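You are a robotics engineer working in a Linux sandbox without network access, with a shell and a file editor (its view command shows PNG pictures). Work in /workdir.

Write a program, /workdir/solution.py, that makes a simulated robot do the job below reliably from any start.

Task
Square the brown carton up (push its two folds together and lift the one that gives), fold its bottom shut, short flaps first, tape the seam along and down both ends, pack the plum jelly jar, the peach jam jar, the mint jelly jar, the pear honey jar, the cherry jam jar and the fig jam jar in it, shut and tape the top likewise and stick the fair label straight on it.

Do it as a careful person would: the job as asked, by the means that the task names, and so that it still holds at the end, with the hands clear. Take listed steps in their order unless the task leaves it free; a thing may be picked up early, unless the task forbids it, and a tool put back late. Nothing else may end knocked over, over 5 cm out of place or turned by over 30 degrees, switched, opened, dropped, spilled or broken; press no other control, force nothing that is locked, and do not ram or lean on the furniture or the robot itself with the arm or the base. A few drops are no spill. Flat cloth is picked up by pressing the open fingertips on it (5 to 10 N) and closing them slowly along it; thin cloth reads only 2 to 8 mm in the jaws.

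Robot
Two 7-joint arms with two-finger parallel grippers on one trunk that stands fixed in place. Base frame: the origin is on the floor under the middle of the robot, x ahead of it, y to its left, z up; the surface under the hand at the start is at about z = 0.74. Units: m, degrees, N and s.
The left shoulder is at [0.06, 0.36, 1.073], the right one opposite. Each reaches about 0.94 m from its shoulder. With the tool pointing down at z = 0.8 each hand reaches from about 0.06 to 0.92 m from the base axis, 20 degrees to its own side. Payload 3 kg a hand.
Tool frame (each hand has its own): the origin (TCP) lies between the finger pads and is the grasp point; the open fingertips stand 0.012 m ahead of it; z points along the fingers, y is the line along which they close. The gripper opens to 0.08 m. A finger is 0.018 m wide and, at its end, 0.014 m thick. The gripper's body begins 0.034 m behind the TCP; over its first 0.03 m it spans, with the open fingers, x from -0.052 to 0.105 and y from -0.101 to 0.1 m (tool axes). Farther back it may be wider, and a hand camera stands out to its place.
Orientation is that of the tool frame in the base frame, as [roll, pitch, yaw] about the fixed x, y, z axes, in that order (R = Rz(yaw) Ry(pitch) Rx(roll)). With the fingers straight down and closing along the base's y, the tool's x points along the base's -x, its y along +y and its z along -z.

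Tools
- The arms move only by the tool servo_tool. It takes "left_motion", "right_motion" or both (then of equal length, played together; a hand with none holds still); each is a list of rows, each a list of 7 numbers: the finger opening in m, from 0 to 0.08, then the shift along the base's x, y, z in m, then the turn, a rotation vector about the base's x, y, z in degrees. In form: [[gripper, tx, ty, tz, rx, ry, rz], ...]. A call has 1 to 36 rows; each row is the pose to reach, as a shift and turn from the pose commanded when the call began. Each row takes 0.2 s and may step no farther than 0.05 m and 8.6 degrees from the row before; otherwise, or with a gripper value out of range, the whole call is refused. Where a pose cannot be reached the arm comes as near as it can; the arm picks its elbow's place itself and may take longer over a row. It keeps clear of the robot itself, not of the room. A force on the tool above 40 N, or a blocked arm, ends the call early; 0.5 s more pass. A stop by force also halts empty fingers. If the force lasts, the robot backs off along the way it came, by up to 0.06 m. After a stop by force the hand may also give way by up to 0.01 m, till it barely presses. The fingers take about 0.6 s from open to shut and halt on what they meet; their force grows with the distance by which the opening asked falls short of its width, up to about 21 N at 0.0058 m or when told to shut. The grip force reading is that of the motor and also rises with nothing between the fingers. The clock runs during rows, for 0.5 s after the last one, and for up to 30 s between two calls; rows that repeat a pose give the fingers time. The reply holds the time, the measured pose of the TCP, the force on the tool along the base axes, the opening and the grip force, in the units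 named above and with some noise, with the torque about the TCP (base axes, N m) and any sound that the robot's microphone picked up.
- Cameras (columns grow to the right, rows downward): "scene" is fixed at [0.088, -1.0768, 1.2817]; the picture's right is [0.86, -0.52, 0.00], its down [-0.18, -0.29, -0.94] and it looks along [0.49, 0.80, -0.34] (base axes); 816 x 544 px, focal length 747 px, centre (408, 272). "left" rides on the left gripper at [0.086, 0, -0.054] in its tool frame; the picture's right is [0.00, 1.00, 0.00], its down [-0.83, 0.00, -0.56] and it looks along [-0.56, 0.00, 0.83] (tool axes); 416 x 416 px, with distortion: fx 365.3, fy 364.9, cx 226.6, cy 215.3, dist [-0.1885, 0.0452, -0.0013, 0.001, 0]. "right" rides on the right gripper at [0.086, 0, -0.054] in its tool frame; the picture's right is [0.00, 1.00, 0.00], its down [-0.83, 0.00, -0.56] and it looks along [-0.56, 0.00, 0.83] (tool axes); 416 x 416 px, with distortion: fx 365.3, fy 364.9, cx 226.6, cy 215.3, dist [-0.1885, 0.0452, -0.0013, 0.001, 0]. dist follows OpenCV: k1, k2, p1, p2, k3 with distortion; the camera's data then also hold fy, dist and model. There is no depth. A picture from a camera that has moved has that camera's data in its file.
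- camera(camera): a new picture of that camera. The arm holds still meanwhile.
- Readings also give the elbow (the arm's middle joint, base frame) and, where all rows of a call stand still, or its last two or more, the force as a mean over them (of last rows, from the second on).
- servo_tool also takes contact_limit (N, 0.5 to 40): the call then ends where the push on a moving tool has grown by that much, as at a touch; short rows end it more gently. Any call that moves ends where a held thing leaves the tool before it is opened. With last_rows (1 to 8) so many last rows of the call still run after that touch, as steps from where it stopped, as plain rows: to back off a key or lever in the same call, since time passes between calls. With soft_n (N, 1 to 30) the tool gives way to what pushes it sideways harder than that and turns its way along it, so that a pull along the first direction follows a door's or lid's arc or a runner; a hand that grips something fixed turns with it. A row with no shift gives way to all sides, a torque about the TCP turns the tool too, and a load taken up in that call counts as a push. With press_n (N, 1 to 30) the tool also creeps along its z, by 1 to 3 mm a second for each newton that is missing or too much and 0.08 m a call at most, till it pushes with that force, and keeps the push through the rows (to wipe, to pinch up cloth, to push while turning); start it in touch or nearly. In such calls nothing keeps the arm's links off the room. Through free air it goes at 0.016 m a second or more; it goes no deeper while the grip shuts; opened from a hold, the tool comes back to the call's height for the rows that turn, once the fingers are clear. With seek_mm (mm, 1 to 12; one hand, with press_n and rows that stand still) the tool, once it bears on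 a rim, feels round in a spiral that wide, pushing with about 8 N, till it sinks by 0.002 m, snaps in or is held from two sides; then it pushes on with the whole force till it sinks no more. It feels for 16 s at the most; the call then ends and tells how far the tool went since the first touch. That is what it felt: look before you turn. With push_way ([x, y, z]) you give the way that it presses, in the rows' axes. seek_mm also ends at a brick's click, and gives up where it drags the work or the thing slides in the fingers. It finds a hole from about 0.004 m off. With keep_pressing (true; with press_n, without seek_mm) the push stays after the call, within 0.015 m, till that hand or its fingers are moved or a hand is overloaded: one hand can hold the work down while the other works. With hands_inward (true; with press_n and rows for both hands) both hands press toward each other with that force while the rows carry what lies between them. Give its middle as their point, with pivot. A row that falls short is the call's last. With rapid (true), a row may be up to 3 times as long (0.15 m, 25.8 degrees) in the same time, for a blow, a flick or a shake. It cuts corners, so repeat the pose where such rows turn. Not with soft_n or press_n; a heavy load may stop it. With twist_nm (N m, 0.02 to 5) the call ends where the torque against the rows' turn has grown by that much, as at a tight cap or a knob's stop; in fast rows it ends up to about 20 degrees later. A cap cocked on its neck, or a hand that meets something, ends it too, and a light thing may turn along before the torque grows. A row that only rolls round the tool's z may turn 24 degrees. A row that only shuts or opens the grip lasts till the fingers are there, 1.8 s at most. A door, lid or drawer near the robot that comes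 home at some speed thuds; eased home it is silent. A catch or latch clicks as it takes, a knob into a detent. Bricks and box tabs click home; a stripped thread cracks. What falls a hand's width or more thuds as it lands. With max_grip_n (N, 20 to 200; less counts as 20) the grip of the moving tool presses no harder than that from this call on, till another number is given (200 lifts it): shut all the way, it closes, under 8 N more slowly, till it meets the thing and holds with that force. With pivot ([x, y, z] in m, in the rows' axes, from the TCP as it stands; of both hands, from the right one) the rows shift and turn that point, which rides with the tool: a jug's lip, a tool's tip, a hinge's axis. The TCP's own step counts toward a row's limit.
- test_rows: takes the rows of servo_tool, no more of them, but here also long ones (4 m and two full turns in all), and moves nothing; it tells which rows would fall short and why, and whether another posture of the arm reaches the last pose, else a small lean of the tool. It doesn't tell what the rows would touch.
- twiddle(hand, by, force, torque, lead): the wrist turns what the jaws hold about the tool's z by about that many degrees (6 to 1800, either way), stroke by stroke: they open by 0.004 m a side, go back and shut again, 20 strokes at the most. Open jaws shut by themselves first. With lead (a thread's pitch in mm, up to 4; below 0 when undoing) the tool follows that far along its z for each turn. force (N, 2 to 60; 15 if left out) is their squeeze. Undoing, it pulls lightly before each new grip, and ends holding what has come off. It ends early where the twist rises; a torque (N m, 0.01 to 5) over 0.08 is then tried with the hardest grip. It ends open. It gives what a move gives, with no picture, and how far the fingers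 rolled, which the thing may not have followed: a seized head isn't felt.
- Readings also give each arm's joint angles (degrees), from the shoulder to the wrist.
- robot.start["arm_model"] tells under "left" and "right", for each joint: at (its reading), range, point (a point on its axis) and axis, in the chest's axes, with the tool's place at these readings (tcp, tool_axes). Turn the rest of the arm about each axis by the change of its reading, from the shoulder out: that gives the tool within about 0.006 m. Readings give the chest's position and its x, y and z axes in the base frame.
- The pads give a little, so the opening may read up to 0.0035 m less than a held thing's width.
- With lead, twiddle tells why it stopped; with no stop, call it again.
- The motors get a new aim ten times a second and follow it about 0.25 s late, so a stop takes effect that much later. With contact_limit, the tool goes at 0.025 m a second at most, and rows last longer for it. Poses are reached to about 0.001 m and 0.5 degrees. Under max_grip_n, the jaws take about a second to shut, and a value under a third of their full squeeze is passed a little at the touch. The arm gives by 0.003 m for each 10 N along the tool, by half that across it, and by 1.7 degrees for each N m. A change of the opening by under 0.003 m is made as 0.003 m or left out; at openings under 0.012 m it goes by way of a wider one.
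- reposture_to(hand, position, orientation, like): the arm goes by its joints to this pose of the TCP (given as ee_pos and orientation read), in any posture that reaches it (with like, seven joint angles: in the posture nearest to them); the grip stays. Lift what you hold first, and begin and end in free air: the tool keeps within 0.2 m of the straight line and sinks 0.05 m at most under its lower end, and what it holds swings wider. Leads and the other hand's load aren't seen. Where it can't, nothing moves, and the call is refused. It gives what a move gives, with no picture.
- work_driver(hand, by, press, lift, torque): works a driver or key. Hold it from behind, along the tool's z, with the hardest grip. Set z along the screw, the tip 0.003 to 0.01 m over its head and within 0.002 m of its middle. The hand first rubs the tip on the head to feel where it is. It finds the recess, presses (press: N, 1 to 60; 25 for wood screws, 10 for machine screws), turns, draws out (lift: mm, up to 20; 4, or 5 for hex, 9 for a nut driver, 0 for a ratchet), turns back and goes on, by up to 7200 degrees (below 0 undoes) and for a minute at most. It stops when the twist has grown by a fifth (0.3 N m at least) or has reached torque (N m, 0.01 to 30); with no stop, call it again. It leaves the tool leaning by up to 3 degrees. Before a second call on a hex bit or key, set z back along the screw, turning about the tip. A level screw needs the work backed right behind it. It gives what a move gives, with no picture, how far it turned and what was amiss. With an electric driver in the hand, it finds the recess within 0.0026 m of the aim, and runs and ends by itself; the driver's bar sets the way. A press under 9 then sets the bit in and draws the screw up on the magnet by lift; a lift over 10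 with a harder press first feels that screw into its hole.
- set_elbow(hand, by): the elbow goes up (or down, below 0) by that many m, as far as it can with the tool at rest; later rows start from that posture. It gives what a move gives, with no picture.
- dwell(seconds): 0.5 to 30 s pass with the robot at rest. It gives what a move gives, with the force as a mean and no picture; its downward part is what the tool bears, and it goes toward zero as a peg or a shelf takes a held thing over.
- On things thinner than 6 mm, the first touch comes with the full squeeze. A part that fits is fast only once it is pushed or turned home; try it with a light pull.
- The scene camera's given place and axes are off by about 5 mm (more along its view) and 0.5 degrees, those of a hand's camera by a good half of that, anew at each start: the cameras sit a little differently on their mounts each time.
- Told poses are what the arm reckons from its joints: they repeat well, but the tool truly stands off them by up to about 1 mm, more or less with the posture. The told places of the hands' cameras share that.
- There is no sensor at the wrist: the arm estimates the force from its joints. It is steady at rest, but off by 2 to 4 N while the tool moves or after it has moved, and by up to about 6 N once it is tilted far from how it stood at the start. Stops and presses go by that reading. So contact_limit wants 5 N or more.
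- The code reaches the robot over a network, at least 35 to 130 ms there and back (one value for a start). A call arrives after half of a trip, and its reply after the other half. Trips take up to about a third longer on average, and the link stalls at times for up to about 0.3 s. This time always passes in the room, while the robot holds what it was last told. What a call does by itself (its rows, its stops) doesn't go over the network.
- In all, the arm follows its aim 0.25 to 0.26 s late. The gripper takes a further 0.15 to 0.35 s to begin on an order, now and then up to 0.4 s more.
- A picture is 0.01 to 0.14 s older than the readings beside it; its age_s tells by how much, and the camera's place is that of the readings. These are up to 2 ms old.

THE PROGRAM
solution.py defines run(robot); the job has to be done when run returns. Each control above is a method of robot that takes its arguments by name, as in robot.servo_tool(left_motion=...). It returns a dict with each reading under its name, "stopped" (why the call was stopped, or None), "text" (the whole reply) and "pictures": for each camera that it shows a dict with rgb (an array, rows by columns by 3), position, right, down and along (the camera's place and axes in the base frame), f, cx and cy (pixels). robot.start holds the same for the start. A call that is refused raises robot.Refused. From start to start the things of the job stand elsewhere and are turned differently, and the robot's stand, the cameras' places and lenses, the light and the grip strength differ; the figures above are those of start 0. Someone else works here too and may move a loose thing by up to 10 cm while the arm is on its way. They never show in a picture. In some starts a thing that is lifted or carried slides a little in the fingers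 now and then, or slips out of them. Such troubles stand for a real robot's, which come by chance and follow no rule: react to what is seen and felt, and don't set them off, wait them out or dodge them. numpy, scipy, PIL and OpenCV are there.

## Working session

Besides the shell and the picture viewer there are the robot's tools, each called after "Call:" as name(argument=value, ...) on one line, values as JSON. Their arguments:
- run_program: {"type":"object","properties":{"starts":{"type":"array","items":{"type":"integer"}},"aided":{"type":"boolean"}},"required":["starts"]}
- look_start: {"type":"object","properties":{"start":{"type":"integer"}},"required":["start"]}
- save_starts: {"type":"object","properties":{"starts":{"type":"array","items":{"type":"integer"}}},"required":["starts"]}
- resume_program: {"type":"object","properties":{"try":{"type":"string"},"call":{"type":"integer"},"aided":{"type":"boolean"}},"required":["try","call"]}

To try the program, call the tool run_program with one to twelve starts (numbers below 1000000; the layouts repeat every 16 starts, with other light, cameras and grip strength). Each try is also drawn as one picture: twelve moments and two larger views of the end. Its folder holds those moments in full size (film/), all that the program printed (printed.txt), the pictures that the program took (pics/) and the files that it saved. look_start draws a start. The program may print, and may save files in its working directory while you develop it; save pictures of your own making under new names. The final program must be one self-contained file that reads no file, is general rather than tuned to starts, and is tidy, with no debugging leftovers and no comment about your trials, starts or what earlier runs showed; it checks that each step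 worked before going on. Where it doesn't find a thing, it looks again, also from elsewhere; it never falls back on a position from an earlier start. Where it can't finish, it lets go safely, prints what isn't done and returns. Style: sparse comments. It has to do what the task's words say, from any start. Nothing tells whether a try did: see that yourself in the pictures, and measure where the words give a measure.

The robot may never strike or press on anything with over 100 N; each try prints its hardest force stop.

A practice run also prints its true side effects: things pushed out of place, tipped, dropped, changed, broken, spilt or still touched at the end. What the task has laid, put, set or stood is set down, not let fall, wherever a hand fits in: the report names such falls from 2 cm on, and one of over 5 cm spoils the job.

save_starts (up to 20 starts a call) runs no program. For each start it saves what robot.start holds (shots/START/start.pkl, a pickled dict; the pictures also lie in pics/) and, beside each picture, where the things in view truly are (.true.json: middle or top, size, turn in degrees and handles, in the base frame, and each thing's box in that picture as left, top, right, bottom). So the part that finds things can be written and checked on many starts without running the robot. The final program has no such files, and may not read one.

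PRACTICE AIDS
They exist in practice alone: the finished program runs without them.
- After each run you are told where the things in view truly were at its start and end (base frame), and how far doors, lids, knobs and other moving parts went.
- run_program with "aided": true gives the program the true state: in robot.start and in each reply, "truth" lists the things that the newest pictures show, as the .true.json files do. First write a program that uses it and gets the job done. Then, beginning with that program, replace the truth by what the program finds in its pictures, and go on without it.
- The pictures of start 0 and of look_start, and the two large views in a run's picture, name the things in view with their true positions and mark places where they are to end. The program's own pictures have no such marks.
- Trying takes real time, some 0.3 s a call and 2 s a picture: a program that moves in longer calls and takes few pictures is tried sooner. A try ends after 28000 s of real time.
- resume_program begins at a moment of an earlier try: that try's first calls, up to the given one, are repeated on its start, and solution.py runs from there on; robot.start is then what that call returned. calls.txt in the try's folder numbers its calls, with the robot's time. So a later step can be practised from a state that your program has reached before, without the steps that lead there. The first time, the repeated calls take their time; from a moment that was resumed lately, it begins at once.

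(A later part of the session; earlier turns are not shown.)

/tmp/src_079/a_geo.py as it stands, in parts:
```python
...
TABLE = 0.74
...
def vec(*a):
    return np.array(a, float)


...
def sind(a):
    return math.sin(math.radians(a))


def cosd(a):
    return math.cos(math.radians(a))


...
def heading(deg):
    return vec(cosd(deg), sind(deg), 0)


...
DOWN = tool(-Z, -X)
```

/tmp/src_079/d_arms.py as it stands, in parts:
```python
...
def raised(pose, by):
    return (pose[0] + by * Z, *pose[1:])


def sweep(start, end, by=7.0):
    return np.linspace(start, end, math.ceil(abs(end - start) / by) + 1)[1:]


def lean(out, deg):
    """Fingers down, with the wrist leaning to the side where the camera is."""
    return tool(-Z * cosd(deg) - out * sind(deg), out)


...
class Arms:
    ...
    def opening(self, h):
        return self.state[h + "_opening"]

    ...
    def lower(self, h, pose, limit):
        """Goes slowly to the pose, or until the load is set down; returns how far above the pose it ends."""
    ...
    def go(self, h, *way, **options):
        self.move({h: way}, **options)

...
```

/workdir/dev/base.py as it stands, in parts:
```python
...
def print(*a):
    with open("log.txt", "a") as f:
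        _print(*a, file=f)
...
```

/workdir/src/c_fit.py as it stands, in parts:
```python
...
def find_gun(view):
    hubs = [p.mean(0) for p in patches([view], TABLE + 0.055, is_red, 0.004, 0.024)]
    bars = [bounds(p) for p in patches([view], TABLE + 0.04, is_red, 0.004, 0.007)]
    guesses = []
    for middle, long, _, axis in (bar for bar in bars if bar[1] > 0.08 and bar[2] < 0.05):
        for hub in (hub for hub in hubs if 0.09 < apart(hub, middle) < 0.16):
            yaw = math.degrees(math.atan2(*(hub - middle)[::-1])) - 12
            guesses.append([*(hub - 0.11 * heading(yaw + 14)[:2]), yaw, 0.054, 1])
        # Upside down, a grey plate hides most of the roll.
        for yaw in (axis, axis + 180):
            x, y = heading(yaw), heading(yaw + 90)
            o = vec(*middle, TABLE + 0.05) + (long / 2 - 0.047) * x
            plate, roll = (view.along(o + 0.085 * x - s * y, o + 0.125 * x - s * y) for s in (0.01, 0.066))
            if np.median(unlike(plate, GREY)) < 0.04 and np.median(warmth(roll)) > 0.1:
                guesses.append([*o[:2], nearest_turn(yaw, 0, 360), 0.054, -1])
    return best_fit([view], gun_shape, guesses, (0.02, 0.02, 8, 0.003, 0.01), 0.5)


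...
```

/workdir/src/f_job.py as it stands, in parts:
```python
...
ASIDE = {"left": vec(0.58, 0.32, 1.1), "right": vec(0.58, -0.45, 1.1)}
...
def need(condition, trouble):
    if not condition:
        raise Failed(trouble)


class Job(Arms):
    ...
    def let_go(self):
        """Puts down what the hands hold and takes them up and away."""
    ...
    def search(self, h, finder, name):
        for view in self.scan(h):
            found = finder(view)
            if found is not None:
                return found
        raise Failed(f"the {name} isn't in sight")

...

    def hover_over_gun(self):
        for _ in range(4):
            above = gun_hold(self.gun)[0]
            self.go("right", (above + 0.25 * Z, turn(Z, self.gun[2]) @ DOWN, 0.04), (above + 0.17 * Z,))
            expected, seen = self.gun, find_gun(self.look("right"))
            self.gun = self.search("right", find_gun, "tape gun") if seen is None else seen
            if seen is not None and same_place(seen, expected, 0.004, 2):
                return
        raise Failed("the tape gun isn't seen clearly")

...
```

View /workdir/v/a.png

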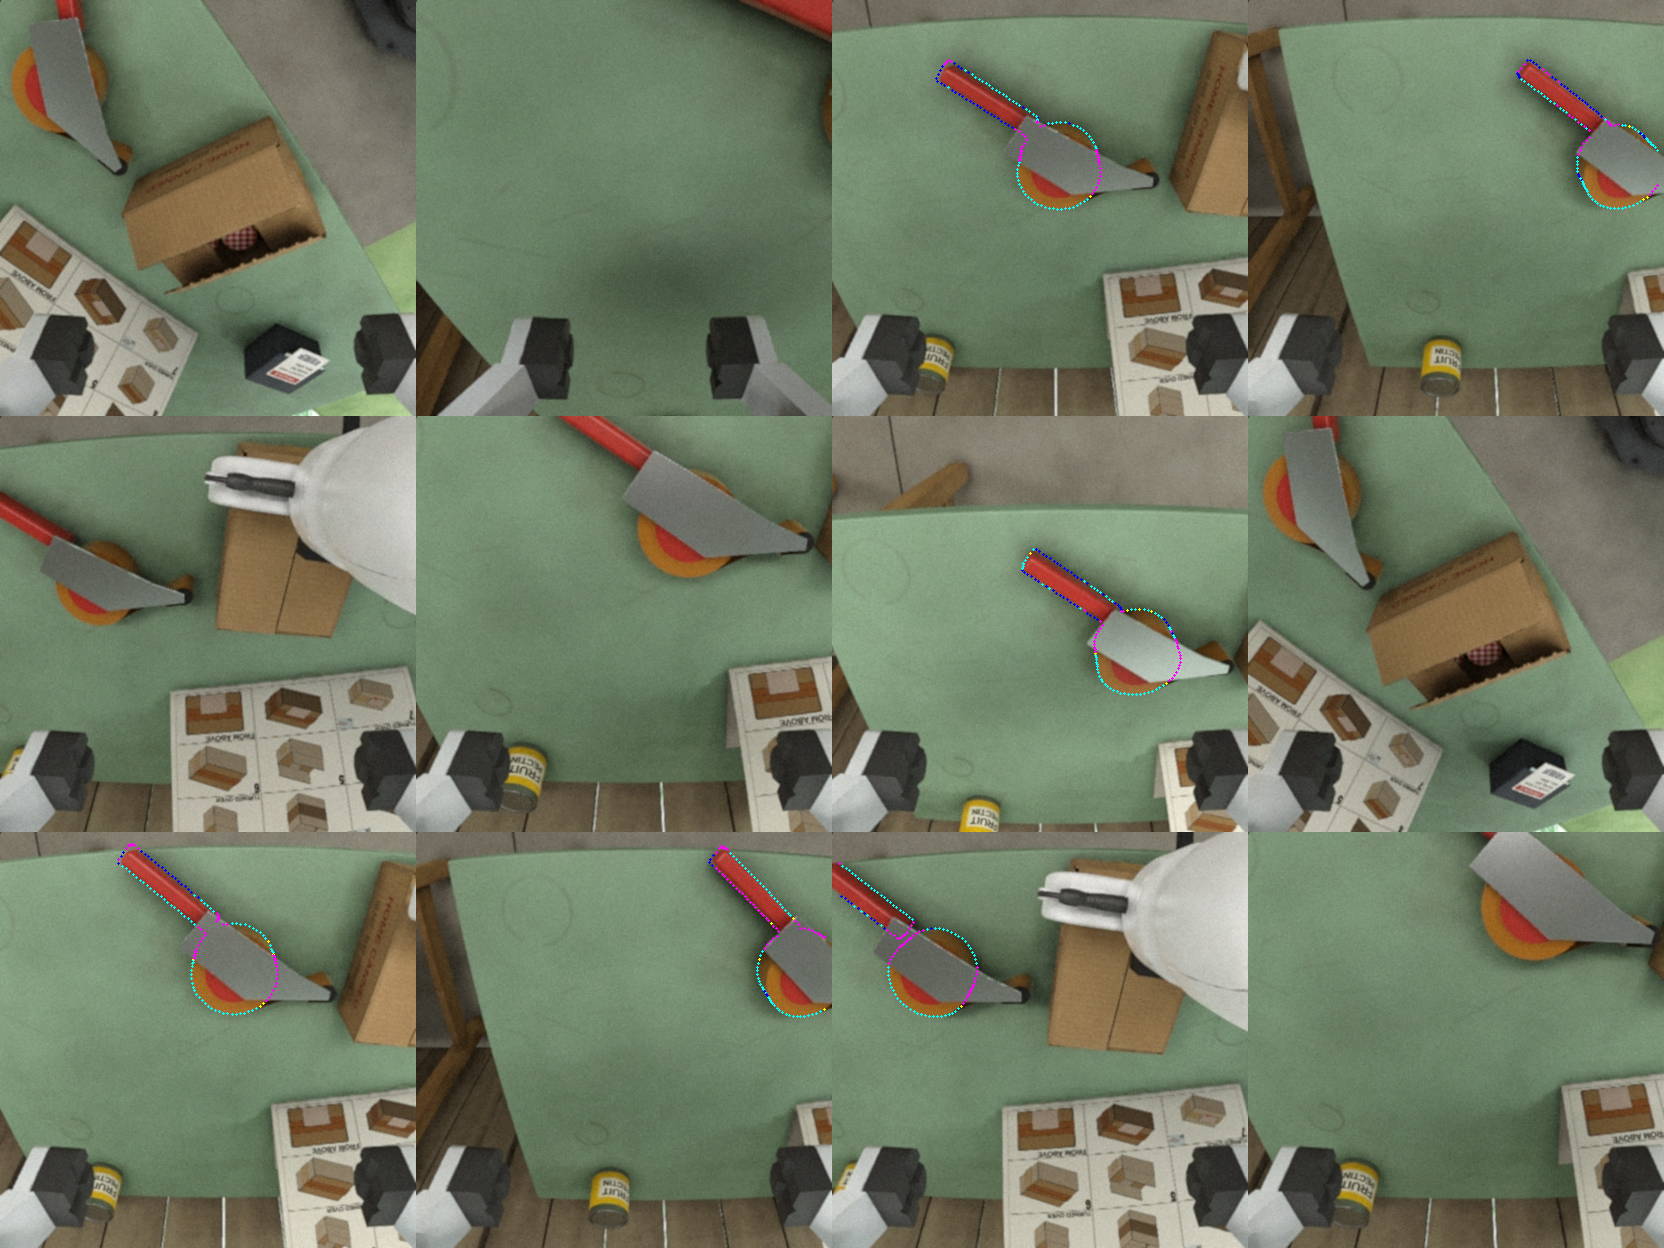

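```bash
cd /workdir && python - <<'E'
p='src/c_fit.py'; s=open(p).read()
s=s.replace("(long / 2 - 0.047) * x","(long / 2 - 0.033) * x")
open(p,'w').write(s)
p='src/f_job.py'; s=open(p).read()
s=s.replace('''    def hover_over_gun(self):
        for _ in range(4):
            above =''','''    def turn_gun_over(self):
        """Lifts it by the handle's end until it hangs in a light grip, and lays it down on its other side."""
        ahead, way = heading(self.gun[2]), heading(-40)
        hold = vec(*self.gun[:2], TABLE + 0.022) - 0.063 * ahead, lean(-ahead, 0)
        self.go("right", (*raised(hold, 0.2), 0.05), raised(hold, 0.04))
        need(self.lower("right", hold, 12) < 0.008, "something is in the way")
        self.go("right", (None, None, 0.0), max_grip_n=20)
        need(0.019 < self.opening("right") < 0.025, "the fingers missed the gun's handle")
        arc = [(vec(0.56, -0.4, TABLE + 0.028) + 0.31 * (1 - cosd(a)) * way + 0.26 * sind(a) * Z, lean(way, -15 - a / 3))
               for a in sweep(90, 0)]
        self.go("right", (hold[0] + 0.15 * Z + 0.03 * ahead,), (hold[0] + 0.31 * Z + 0.1 * ahead,), step=0.025)
        self.go("right", (vec(0.7, -0.5, TABLE + 0.32), lean(-X, 0)), (None, lean(way, 0)), raised(arc[0], 0.03), step=0.03)
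        self.go("right", *arc, step=0.02)
        self.go("right", (None, None, 0.05), max_grip_n=200)
        self.go("right", raised(arc[-1], 0.15), (ASIDE["right"], DOWN))

    def hover_over_gun(self):
        for _ in range(4):
            if self.gun[4] < 0:
                self.turn_gun_over()
                self.gun = self.search("right", find_gun, "tape gun")
                continue
            above =''')
open(p,'w').write(s)
E
cat > dev/e5.py <<'E'
np.set_printoptions(precision=3,suppress=True,linewidth=200)
def log(*a):
    with open('log.txt','a') as f: print(*a,file=f)
class Prox:
    def __init__(s,r): s._r=r; s.start=r.start; s.Refused=r.Refused; s.T={}; s.n=0; s.tag=None
    def __getattr__(s,name):
        def call(**kw):
            s.n+=1; rep=getattr(s._r,name)(**kw)
            T={t['name']:t for t in rep.get('truth',[])}; s.T.update(T); g=T.get('red tape gun')
            if s.tag and 'right_motion' in kw:
                h='right'; q=np.array(rep[h+'_joint angles']); m=np.minimum(q-[-164,-99,-164,25,-164,-33,-209],[164,99,164,174,164,179,119]-q)
                log('  #%d'%s.n,np.round(rep[h+'_ee_pos'],3),np.round(rep[h+'_ft_force']),rep[h+'_opening'],rep[h+'_finger_force'],'m%d/%d'%(m.min(),m.argmin()+1),g and (g['centre'],g['yaw'],g['tilt']),rep['stopped'] or '',[l for l in rep['text'].split('\n') if 'heard' in l or 'reach' in l] or '')
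            return rep
        return call
def run(robot):
    robot=Prox(robot); j=Job(robot)
    def tries(f,n):
        for _ in range(n):
            try: f(); return True
            except (Failed,robot.Refused) as e: log('trouble:',e); j.let_go()
    tries(j.park_jars,5); robot.tag=1
    for k in range(2):
        j.gun_home=j.gun
        log('=== flip',j.gun); tries(j.turn_gun_over,1)
        log('=== recover'); ok=tries(j.put_gun_back,3); j.gun=j.search('right',find_gun,'gun'); g=robot.T['red tape gun']; log('RESULT',ok,g['centre'],g['yaw'],g['tilt'])
E
python dev/mkexp.py dev/e5.py; grep -n "def lean" -A3 src/d_arms.py
```

```text
15:def lean(out, deg):
16-    """Fingers down, with the wrist leaning to the side where the camera is."""
17-    return tool(-Z * cosd(deg) - out * sind(deg), out)
18-
```

Call:
run_program(starts=[0,8], aided=true)

```text
start 0: the program ran to its end; ended at 233 s after 145 calls; force stops 0; side effects: none; picture: runs/086_start0/film.png
truly, at the start (base frame, m): brown carton middle [0.719, 0.002, 0.742], turned -93.0 degrees; plum jelly jar middle [0.672, 0.185, 0.772], turned -42.0 degrees; brown carton inside top [0.679, 0.004, 0.816], turned -93.0 degrees; peach jam jar middle [0.768, 0.168, 0.772], turned -33.0 degrees; mint jelly jar middle [0.875, 0.124, 0.772], turned -79.0 degrees; pear honey jar middle [0.666, -0.368, 0.772], turned -82.0 degrees; cherry jam jar middle [0.765, -0.307, 0.772], turned -82.0 degrees; fig jam jar middle [0.758, -0.384, 0.772], turned -98.0 degrees; fair label middle [0.89, 0.277, 0.815], turned -66.0 degrees; brown carton right bottom flap middle [0.632, -0.171, 0.744], turned to -0.0 degrees (shut 90.0, open 0.0); brown carton back bottom flap middle [0.63, -0.139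, 0.751], turned to 0.0 degrees (shut 90.0, open 0.0); brown carton left bottom flap middle [0.642, 0.039, 0.748], turned to 0.0 degrees (shut 90.0, open 0.0); brown carton right wall middle [0.711, -0.175, 0.744], turned to 2.0 degrees (shut 90.0, open 0.0); brown carton left wall middle [0.72, 0.035, 0.748], turned to 2.0 degrees (shut 90.0, open 0.0); brown carton back wall middle [0.712, -0.142, 0.751], turned to 178.0 degrees (shut 90.0, open 0.0); label feeder middle [0.92, 0.29, 0.777], turned -66.0 degrees
truly, at the end (base frame, m): plum jelly jar middle [0.762, 0.52, 0.772], turned -26.0 degrees; brown carton inside top [0.679, 0.004, 0.816], turned -93.0 degrees; peach jam jar middle [0.682, 0.52, 0.772], turned -18.0 degrees; mint jelly jar middle [0.602, 0.52, 0.772], turned -63.0 degrees; pear honey jar middle [0.747, -0.72, 0.772], turned -81.0 degrees; cherry jam jar middle [0.597, -0.721, 0.772], turned -86.0 degrees; fig jam jar middle [0.671, -0.72, 0.772], turned -125.0 degrees; fair label middle [0.89, 0.277, 0.815], turned -66.0 degrees; red tape gun middle [0.679, -0.489, 0.767], turned -44.0 degrees
truly, parts that move: brown carton right bottom flap turns from 90 (shut) to 0 (open) degrees: -0 at the start, -0 to -0 on the way, -0 at the end; brown carton back bottom flap turns from 90 (shut) to 0 (open) degrees: 0 at the start, 0 to 0 on the way, 0 at the end; brown carton left bottom flap turns from 90 (shut) to 0 (open) degrees: 0 at the start, 0 to 0 on the way, 0 at the end; brown carton right wall turns from 90 (shut) to 0 (open) degrees: 2 at the start, 2 to 2 on the way, 2 at the end; brown carton left wall turns from 90 (shut) to 0 (open) degrees: 2 at the start, 2 to 2 on the way, 2 at the end; brown carton back wall turns from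 90 (shut) to 0 (open) degrees: 178 at the start, 178 to 178 on the way, 178 at the end; brown carton right top flap turns from 90 (shut) to 0 (open) degrees: -0 at the start, -0 to -0 on the way, -0 at the end; brown carton back top flap turns from 90 (shut) to 0 (open) degrees: 0 at the start, 0 to 0 on the way, 0 at the end

start 8: the program ran to its end; ended at 231 s after 138 calls; force stops 0; side effects: none; picture: runs/086_start8/film.png
truly, at the start (base frame, m): brown carton middle [0.712, -0.067, 0.742], turned -79.0 degrees; plum jelly jar middle [0.632, 0.163, 0.772], turned -55.0 degrees; brown carton inside top [0.673, -0.074, 0.816], turned -79.0 degrees; peach jam jar middle [0.744, 0.149, 0.772], turned -56.0 degrees; mint jelly jar middle [0.852, 0.137, 0.772], turned -85.0 degrees; pear honey jar middle [0.656, -0.355, 0.772], turned -138.0 degrees; cherry jam jar middle [0.755, -0.353, 0.772], turned -88.0 degrees; fig jam jar middle [0.898, -0.348, 0.772], turned -107.0 degrees; fair label middle [0.762, 0.269, 0.815], turned -70.0 degrees; brown carton back bottom flap middle [0.658, -0.225, 0.751], turned to 0.0 degrees (shut 90.0, open 0.0); brown carton front bottom flap middle [0.631, -0.082, 0.742], turned to 0.0 degrees (shut 90.0, open 0.0); brown carton right bottom flap middle [0.668, -0.256, 0.744], turned to -0.0 degrees (shut 90.0, open 0.0); brown carton left bottom flap middle [0.628, -0.05, 0.748], turned to 0.0 degrees (shut 90.0, open 0.0); brown carton back wall middle [0.739, -0.209, 0.751], turned to 178.0 degrees (shut 90.0, open 0.0); brown carton left wall middle [0.705, -0.035, 0.748], turned to 2.0 degrees (shut 90.0, open 0.0); label feeder middle [0.793, 0.281, 0.777], turned -70.0 degrees
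truly, at the end (base frame, m): brown carton middle [0.712, -0.067, 0.742], turned -79.0 degrees; brown carton inside top [0.673, -0.074, 0.816], turned -79.0 degrees; mint jelly jar middle [0.599, 0.521, 0.772], turned -69.0 degrees; pear honey jar middle [0.747, -0.72, 0.772], turned -138.0 degrees; cherry jam jar middle [0.672, -0.721, 0.772], turned -88.0 degrees; fig jam jar middle [0.595, -0.721, 0.772], turned -107.0 degrees; fair label middle [0.762, 0.269, 0.815], turned -70.0 degrees; label feeder middle [0.793, 0.281, 0.777], turned -70.0 degrees; brown carton right bottom flap middle [0.668, -0.256, 0.744], turned to -0.0 degrees (shut 90.0, open 0.0); brown carton back bottom flap middle [0.658, -0.225, 0.751], turned to 0.0 degrees (shut 90.0, open 0.0)
truly, parts that move: brown carton back bottom flap turns from 90 (shut) to 0 (open) degrees: 0 at the start, 0 to 0 on the way, 0 at the end; brown carton front bottom flap turns from 90 (shut) to 0 (open) degrees: 0 at the start, 0 to 0 on the way, 0 at the end; brown carton right bottom flap turns from 90 (shut) to 0 (open) degrees: -0 at the start, -0 to -0 on the way, -0 at the end; brown carton left bottom flap turns from 90 (shut) to 0 (open) degrees: 0 at the start, 0 to 0 on the way, 0 at the end; brown carton back wall turns from 90 (shut) to 0 (open) degrees: 178 at the start, 178 to 178 on the way, 178 at the end; brown carton left wall turns from 90 (shut) to 0 (open) degrees: 2 at the start, 2 to 2 on the way, 2 at the end; brown carton back top flap turns from 90 (shut) to 0 (open) degrees: 0 at the start, 0 to 0 on the way, 0 at the end; brown carton left top flap turns from 90 (shut) to 0 (open) degrees: 0 at the start, 0 to 0 on the way, 0 at the end
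```

```bash
cd /workdir && ls runs | tail -8 && echo ---- && cat runs/086_start0/log.txt | tail -60 && echo ---- && cat runs/086_start8/log.txt | tail -60; cat dev/e5.py
```

```text
079_start150
079_start151
079_start152
079_start153
079_start161
079_start165
086_start0
086_start8
----
=== flip [ 0.656 -0.522 -7.463  0.054  1.   ]
  #75 [ 0.594 -0.513  0.803] [-0.  0. -0.] 0.05 0.1 m48/4 ([0.729, -0.516, 0.769], -7.0, 0)  
  #76 [ 0.594 -0.513  0.762] [1. 0. 2.] 0.05 0.1 m50/4 ([0.729, -0.516, 0.769], -7.0, 0)  
  #77 [ 0.594 -0.513  0.762] [ 1. -0.  3.] 0.0221 20.2 m50/4 ([0.729, -0.515, 0.769], -8.0, 0)  
  #78 [ 0.61  -0.516  0.844] [-1.  1. -1.] 0.0 16.2 m51/4 ([0.731, -0.515, 0.769], -8.0, 0) stopped in row 4 (right hand): the held thing left the tool; the commanded pose is now the measured one 
trouble: stopped in row 4 (right hand): the held thing left the tool; the commanded pose is now the measured one
  #80 [ 0.609 -0.516  0.894] [ 1. -0. -2.] 0.0149 0.1 m51/4 ([0.731, -0.515, 0.769], -8.0, 0)  
  #81 [ 0.609 -0.516  1.08 ] [ 1. -0. -2.] 0.0149 0.0 m61/4 ([0.731, -0.515, 0.769], -8.0, 0)  
=== recover
  #87 [ 0.689 -0.527  0.935] [ 0. -0. -1.] 0.0399 0.1 m71/4 ([0.731, -0.515, 0.769], -8.0, 0)  
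  #89 [ 0.69  -0.525  0.804] [ 1. -1. -0.] 0.0399 0.1 m47/6 ([0.731, -0.515, 0.769], -8.0, 0)  
  #90 [ 0.69  -0.525  0.764] [-0. -1.  1.] 0.0399 0.0 m43/6 ([0.731, -0.515, 0.769], -8.0, 0)  
  #91 [ 0.69  -0.525  0.764] [-0. -0.  2.] 0.0221 21.0 m43/6 ([0.732, -0.514, 0.769], -8.0, 0)  
  #92 [ 0.69  -0.525  0.914] [-0. -0. -5.] 0.0221 20.4 m58/4 ([0.731, -0.514, 0.917], -8.0, 1)  
  #93 [ 0.688 -0.527  0.785] [-0. -0. -4.] 0.0221 20.4 m45/6 ([0.73, -0.515, 0.789], -8.0, 1)  
  #94 [ 0.688 -0.526  0.766] [-1. -0. -2.] 0.0221 21.3 m42/6 ([0.73, -0.514, 0.769], -8.0, 0)  
  #95 [ 0.688 -0.526  0.765] [-2. -1.  1.] 0.038 0.1 m43/6 ([0.73, -0.514, 0.769], -7.0, 0)  
  #96 [ 0.688 -0.526  0.79 ] [ 0. -1. -2.] 0.038 0.0 m45/6 ([0.73, -0.514, 0.769], -7.0, 0)  
  #97 [ 0.688 -0.526  0.915] [-0. -1. -2.] 0.038 0.0 m57/4 ([0.73, -0.514, 0.769], -7.0, 0)  
  #98 [ 0.6  -0.35  1.16] [ 1. -1. -1.] 0.08 0.0 m63/4 None  
RESULT True [0.73, -0.514, 0.769] -7.0 0
=== flip [ 0.657 -0.519 -7.702  0.054  1.   ]
  #100 [ 0.594 -0.511  0.802] [ 1. -1.  0.] 0.05 0.0 m48/4 ([0.73, -0.514, 0.769], -7.0, 0)  
  #101 [ 0.594 -0.511  0.762] [ 0. -1.  0.] 0.05 0.1 m50/4 ([0.73, -0.514, 0.769], -7.0, 0)  
  #102 [ 0.594 -0.511  0.762] [ 1. -1.  1.] 0.0221 21.4 m50/4 ([0.73, -0.513, 0.769], -8.0, 0)  
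  #103 [ 0.693 -0.524  1.072] [-0. -1. -4.] 0.0221 21.2 m67/4 ([0.732, -0.512, 0.936], -8.0, 76)  
  #104 [ 0.768 -0.575  1.056] [-1. -1. -5.] 0.0221 20.8 m53/6 ([0.791, -0.615, 0.918], -39.0, 109)  
  #105 [ 0.559 -0.4    0.769] [-2.  1.  2.] 0.0221 20.8 m38/4 ([0.663, -0.509, 0.768], -40.0, 176)  
  #106 [ 0.559 -0.4    0.768] [-0.  0.  1.] 0.05 0.0 m38/4 ([0.664, -0.508, 0.767], -40.0, 176)  
  #107 [ 0.58  -0.451  1.1  ] [ 1.  0. -1.] 0.05 0.1 m54/4 ([0.664, -0.507, 0.767], -40.0, 176)  
=== recover
  #108 [ 0.689 -0.524  0.934] [ 1. -1. -1.] 0.0399 0.0 m71/4 ([0.665, -0.506, 0.767], -40.0, 175)  
  #110 [ 0.599 -0.35   1.16 ] [ 0. -1. -1.] 0.08 0.1 m64/4 ([0.666, -0.504, 0.767], -40.0, 174)  
  #112 [ 0.574 -0.402  0.802] [-1. -0. -1.] 0.05 0.0 m41/4 ([0.666, -0.503, 0.767], -40.0, 175)  
  #113 [ 0.574 -0.403  0.762] [ 0. -1.  1.] 0.05 0.1 m42/4 ([0.665, -0.504, 0.767], -41.0, 176)  
  #114 [ 0.574 -0.403  0.762] [-0. -1.  0.] 0.0221 21.1 m42/4 ([0.665, -0.503, 0.767], -40.0, 176)  
  #115 [ 0.595 -0.419  0.899] [ 0. -1. -0.] 0.0 16.3 m44/4 ([0.676, -0.494, 0.767], -43.0, 176) stopped in row 7 (right hand): the held thing left the tool; the commanded pose is now the measured one 
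trouble: stopped in row 7 (right hand): the held thing left the tool; the commanded pose is now the measured one
  #117 [ 0.595 -0.42   0.949] [ 0. -0. -1.] 0.0149 0.1 m46/4 ([0.678, -0.492, 0.767], -43.0, 175)  
  #118 [ 0.594 -0.42   1.08 ] [ 0. -0. -1.] 0.0149 0.0 m54/4 ([0.678, -0.491, 0.768], -43.0, 174)  
  #124 [ 0.575 -0.401  0.803] [ 0. -0.  0.] 0.05 0.0 m40/4 ([0.678, -0.489, 0.767], -44.0, 176)  
  #125 [ 0.575 -0.401  0.788] [-0.  0. -0.] 0.05 0.1 m41/4 ([0.678, -0.489, 0.767], -44.0, 176) stopped in row 7 (right hand): the force on the tool changed by as much as was asked; the commanded pose now lies on the row's line, as far along as the tool got 
trouble: something is in the way
  #127 [ 0.574 -0.401  0.839] [ 0. -1. -0.] 0.0651 0.0 m40/4 ([0.678, -0.489, 0.767], -44.0, 176)  
  #128 [ 0.574 -0.401  1.08 ] [ 1. -1. -1.] 0.0651 0.1 m50/4 ([0.678, -0.489, 0.767], -44.0, 176)  
  #134 [ 0.575 -0.402  0.802] [-1. -0.  1.] 0.05 0.1 m40/4 ([0.678, -0.489, 0.767], -44.0, 176)  
  #135 [ 0.575 -0.402  0.788] [-0. -0.  0.] 0.05 0.3 m41/4 ([0.679, -0.489, 0.767], -44.0, 176) stopped in row 7 (right hand): the force on the tool changed by as much as was asked; the commanded pose now lies on the row's line, as far along as the tool got 
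trouble: something is in the way
  #137 [ 0.574 -0.402  0.838] [-0.  0. -2.] 0.0651 0.1 m39/4 ([0.679, -0.489, 0.767], -44.0, 176)  
  #138 [ 0.574 -0.402  1.08 ] [ 2.  0. -1.] 0.0651 0.0 m50/4 ([0.679, -0.489, 0.767], -44.0, 176)  
  #144 [ 0.6  -0.35  1.16] [ 0. -1. -1.] 0.08 0.1 m63/4 ([0.679, -0.489, 0.767], -44.0, 176)  
RESULT None [0.679, -0.489, 0.767] -44.0 176
----
=== flip [  0.677  -0.522 -16.453   0.054   1.   ]
  #75 [ 0.617 -0.504  0.802] [0. 1. 1.] 0.0496 0.0 m52/4 ([0.749, -0.523, 0.769], -16.0, 0)  
  #76 [ 0.617 -0.504  0.762] [1. 1. 2.] 0.0496 0.1 m54/4 ([0.749, -0.523, 0.769], -16.0, 0)  
  #77 [ 0.617 -0.504  0.762] [1. 2. 2.] 0.022 20.9 m54/4 ([0.749, -0.523, 0.769], -16.0, 0)  
  #78 [ 0.69  -0.526  1.018] [-1.  0.  1.] 0.0 15.0 m73/4 ([0.693, -0.552, 0.769], 2.0, 0) stopped in row 12 (right hand): the held thing left the tool; the commanded pose is now the measured one 
trouble: stopped in row 12 (right hand): the held thing left the tool; the commanded pose is now the measured one
  #80 [ 0.689 -0.526  1.068] [ 0.  0. -1.] 0.0151 0.0 m69/4 ([0.693, -0.552, 0.769], 2.0, 0)  
  #81 [ 0.69  -0.526  1.08 ] [-1.  1. -1.] 0.0151 0.0 m68/4 ([0.693, -0.552, 0.769], 2.0, 0)  
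=== recover
  #87 [ 0.709 -0.532  0.934] [-1.  0.  0.] 0.04 0.0 m69/2 ([0.693, -0.552, 0.769], 2.0, 0)  
  #89 [ 0.6  -0.35  1.16] [ 1. -1. -0.] 0.08 0.2 m64/4 None  
  #91 [ 0.656 -0.573  0.934] [-1.  0.  1.] 0.04 0.0 m66/4 ([0.693, -0.552, 0.769], 2.0, 0)  
  #93 [ 0.656 -0.574  0.804] [1. 0. 1.] 0.04 0.1 m47/6 ([0.693, -0.552, 0.769], 2.0, 0)  
  #94 [ 0.657 -0.574  0.764] [2. 1. 3.] 0.04 0.1 m43/6 ([0.693, -0.552, 0.769], 2.0, 0)  
  #95 [ 0.656 -0.574  0.764] [1. 1. 2.] 0.022 21.4 m43/6 ([0.693, -0.556, 0.769], 2.0, 0)  
  #96 [ 0.656 -0.574  0.914] [ 1.  1. -4.] 0.022 21.0 m54/4 ([0.693, -0.556, 0.919], 2.0, 0)  
  #97 [ 0.709 -0.532  0.785] [ 1.  1. -4.] 0.022 21.0 m47/6 ([0.75, -0.526, 0.791], -16.0, 0)  
  #98 [ 0.709 -0.532  0.765] [ 1.  0. -2.] 0.022 20.7 m45/6 ([0.749, -0.526, 0.77], -16.0, 0)  
  #99 [ 0.709 -0.532  0.765] [0. 1. 1.] 0.038 0.1 m45/6 ([0.75, -0.526, 0.769], -16.0, 0)  
  #100 [ 0.708 -0.531  0.79 ] [ 0.  2. -1.] 0.038 0.0 m47/6 ([0.75, -0.526, 0.769], -16.0, 0)  
  #101 [ 0.709 -0.531  0.915] [ 2.  1. -0.] 0.038 0.0 m59/6 ([0.75, -0.526, 0.769], -16.0, 0)  
  #102 [ 0.6   -0.351  1.159] [ 0.  0. -0.] 0.08 0.0 m63/4 None  
RESULT True [0.75, -0.526, 0.769] -16.0 0
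=== flip [  0.677  -0.525 -16.777   0.054   1.   ]
  #104 [ 0.617 -0.506  0.802] [-1.  0.  0.] 0.0499 0.0 m53/4 ([0.75, -0.526, 0.769], -16.0, 0)  
  #105 [ 0.617 -0.507  0.761] [-1.  1.  2.] 0.0499 0.0 m54/4 ([0.75, -0.526, 0.769], -16.0, 0)  
  #106 [ 0.617 -0.506  0.762] [-0.  2.  2.] 0.022 20.9 m54/4 ([0.75, -0.527, 0.769], -16.0, 0)  
  #107 [ 0.713 -0.536  1.071] [-1.  0. -5.] 0.022 21.0 m61/4 ([0.752, -0.53, 0.937], -16.0, 77)  
  #108 [ 0.769 -0.575  1.055] [ 1.  2. -1.] 0.022 20.9 m52/6 ([0.787, -0.613, 0.918], -40.0, 108)  
  #109 [ 0.56 -0.4   0.77] [-1.  3.  3.] 0.022 20.8 m37/4 ([0.661, -0.507, 0.767], -40.0, 176)  
  #110 [ 0.56 -0.4   0.77] [1. 2. 2.] 0.0499 0.1 m37/4 ([0.661, -0.506, 0.767], -40.0, 176)  
  #111 [ 0.58 -0.45  1.1 ] [-0.  0. -1.] 0.0499 0.0 m54/4 ([0.663, -0.503, 0.768], -40.0, 174)  
=== recover
  #112 [ 0.709 -0.534  0.935] [-1.  1.  0.] 0.04 0.1 m69/2 ([0.662, -0.503, 0.767], -40.0, 176)  
  #114 [ 0.6  -0.35  1.16] [ 1. -0.  0.] 0.08 0.0 m64/4 ([0.664, -0.502, 0.768], -40.0, 174)  
  #116 [ 0.573 -0.406  0.802] [0. 1. 2.] 0.0499 0.0 m40/4 ([0.662, -0.502, 0.767], -40.0, 176)  
  #117 [ 0.574 -0.405  0.762] [-1. -0.  1.] 0.0499 0.0 m42/4 ([0.664, -0.5, 0.767], -40.0, 175)  
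  #118 [ 0.574 -0.405  0.762] [-1.  0.  1.] 0.022 20.8 m42/4 ([0.662, -0.502, 0.767], -40.0, 176)  
  #119 [ 0.65  -0.469  1.072] [-1.  2. -5.] 0.022 21.0 m66/4 ([0.664, -0.504, 0.94], -39.0, 106)  
  #120 [ 0.769 -0.576  1.055] [ 2.  0. -2.] 0.022 20.7 m56/6 ([0.812, -0.59, 0.923], -41.0, 75)  
  #121 [ 0.56 -0.4   0.77] [-0.  1.  2.] 0.022 21.0 m40/4 ([0.68, -0.478, 0.769], -40.0, 0)  
  #122 [ 0.56  -0.401  0.77 ] [0. 1. 2.] 0.0499 0.1 m40/4 ([0.68, -0.479, 0.769], -40.0, 0)  
  #123 [ 0.58 -0.45  1.1 ] [-1.  1. -1.] 0.0499 0.1 m54/4 ([0.68, -0.479, 0.769], -40.0, 0)  
  #124 [ 0.6   -0.351  1.16 ] [-0.  0. -0.] 0.08 0.0 m64/4 ([0.68, -0.479, 0.769], -40.0, 0)  
  #126 [ 0.641 -0.47   0.935] [-1. -0.  0.] 0.04 0.0 m56/4 ([0.68, -0.479, 0.769], -40.0, 0)  
  #128 [ 0.637 -0.47   0.804] [0. 0. 2.] 0.04 0.1 m48/6 ([0.68, -0.479, 0.769], -40.0, 0)  
  #129 [ 0.637 -0.469  0.764] [1. 0. 2.] 0.04 0.1 m45/6 ([0.68, -0.479, 0.769], -40.0, 0)  
  #130 [ 0.638 -0.47   0.764] [1. 1. 1.] 0.022 20.9 m45/6 ([0.677, -0.481, 0.769], -40.0, 0)  
  #131 [ 0.638 -0.47   0.913] [-0. -0. -3.] 0.022 20.6 m46/4 ([0.677, -0.481, 0.919], -40.0, 0)  
  #132 [ 0.709 -0.534  0.785] [ 0.  1. -4.] 0.022 20.6 m50/6 ([0.75, -0.529, 0.79], -17.0, 0)  
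  #133 [ 0.709 -0.535  0.765] [ 0.  1. -2.] 0.022 20.6 m49/6 ([0.75, -0.53, 0.77], -17.0, 0)  
  #134 [ 0.709 -0.535  0.765] [1. 1. 1.] 0.038 0.0 m49/6 ([0.75, -0.53, 0.769], -17.0, 0)  
  #135 [ 0.709 -0.534  0.79 ] [ 0.  1. -0.] 0.038 0.1 m51/6 ([0.75, -0.53, 0.769], -17.0, 0)  
  #136 [ 0.708 -0.535  0.914] [0. 0. 0.] 0.038 0.1 m62/6 ([0.75, -0.53, 0.769], -17.0, 0)  
  #137 [ 0.6  -0.35  1.16] [-1.  1. -1.] 0.08 0.1 m64/4 None  
RESULT True [0.75, -0.53, 0.769] -17.0 0
np.set_printoptions(precision=3,suppress=True,linewidth=200)
def log(*a):
    with open('log.txt','a') as f: print(*a,file=f)
class Prox:
    def __init__(s,r): s._r=r; s.start=r.start; s.Refused=r.Refused; s.T={}; s.n=0; s.tag=None
    def __getattr__(s,name):
        def call(**kw):
            s.n+=1; rep=getattr(s._r,name)(**kw)
            T={t['name']:t for t in rep.get('truth',[])}; s.T.update(T); g=T.get('red tape gun')
            if s.tag and 'right_motion' in kw:
                h='right'; q=np.array(rep[h+'_joint angles']); m=np.minimum(q-[-164,-99,-164,25,-164,-33,-209],[164,99,164,174,164,179,119]-q)
                log('  #%d'%s.n,np.round(rep[h+'_ee_pos'],3),np.round(rep[h+'_ft_force']),rep[h+'_opening'],rep[h+'_finger_force'],'m%d/%d'%(m.min(),m.argmin()+1),g and (g['centre'],g['yaw'],g['tilt']),rep['stopped'] or '',[l for l in rep['text'].split('\n') if 'heard' in l or 'reach' in l] or '')
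            return rep
        return call
def run(robot):
    robot=Prox(robot); j=Job(robot)
    def tries(f,n):
        for _ in range(n):
            try: f(); return True
            except (Failed,robot.Refused) as e: log('trouble:',e); j.let_go()
    tries(j.park_jars,5); robot.tag=1
    for k in range(2):
        j.gun_home=j.gun
        log('=== flip',j.gun); tries(j.turn_gun_over,1)
        log('=== recover'); ok=tries(j.put_gun_back,3); j.gun=j.search('right',find_gun,'gun'); g=robot.T['red tape gun']; log('RESULT',ok,g['centre'],g['yaw'],g['tilt'])
```

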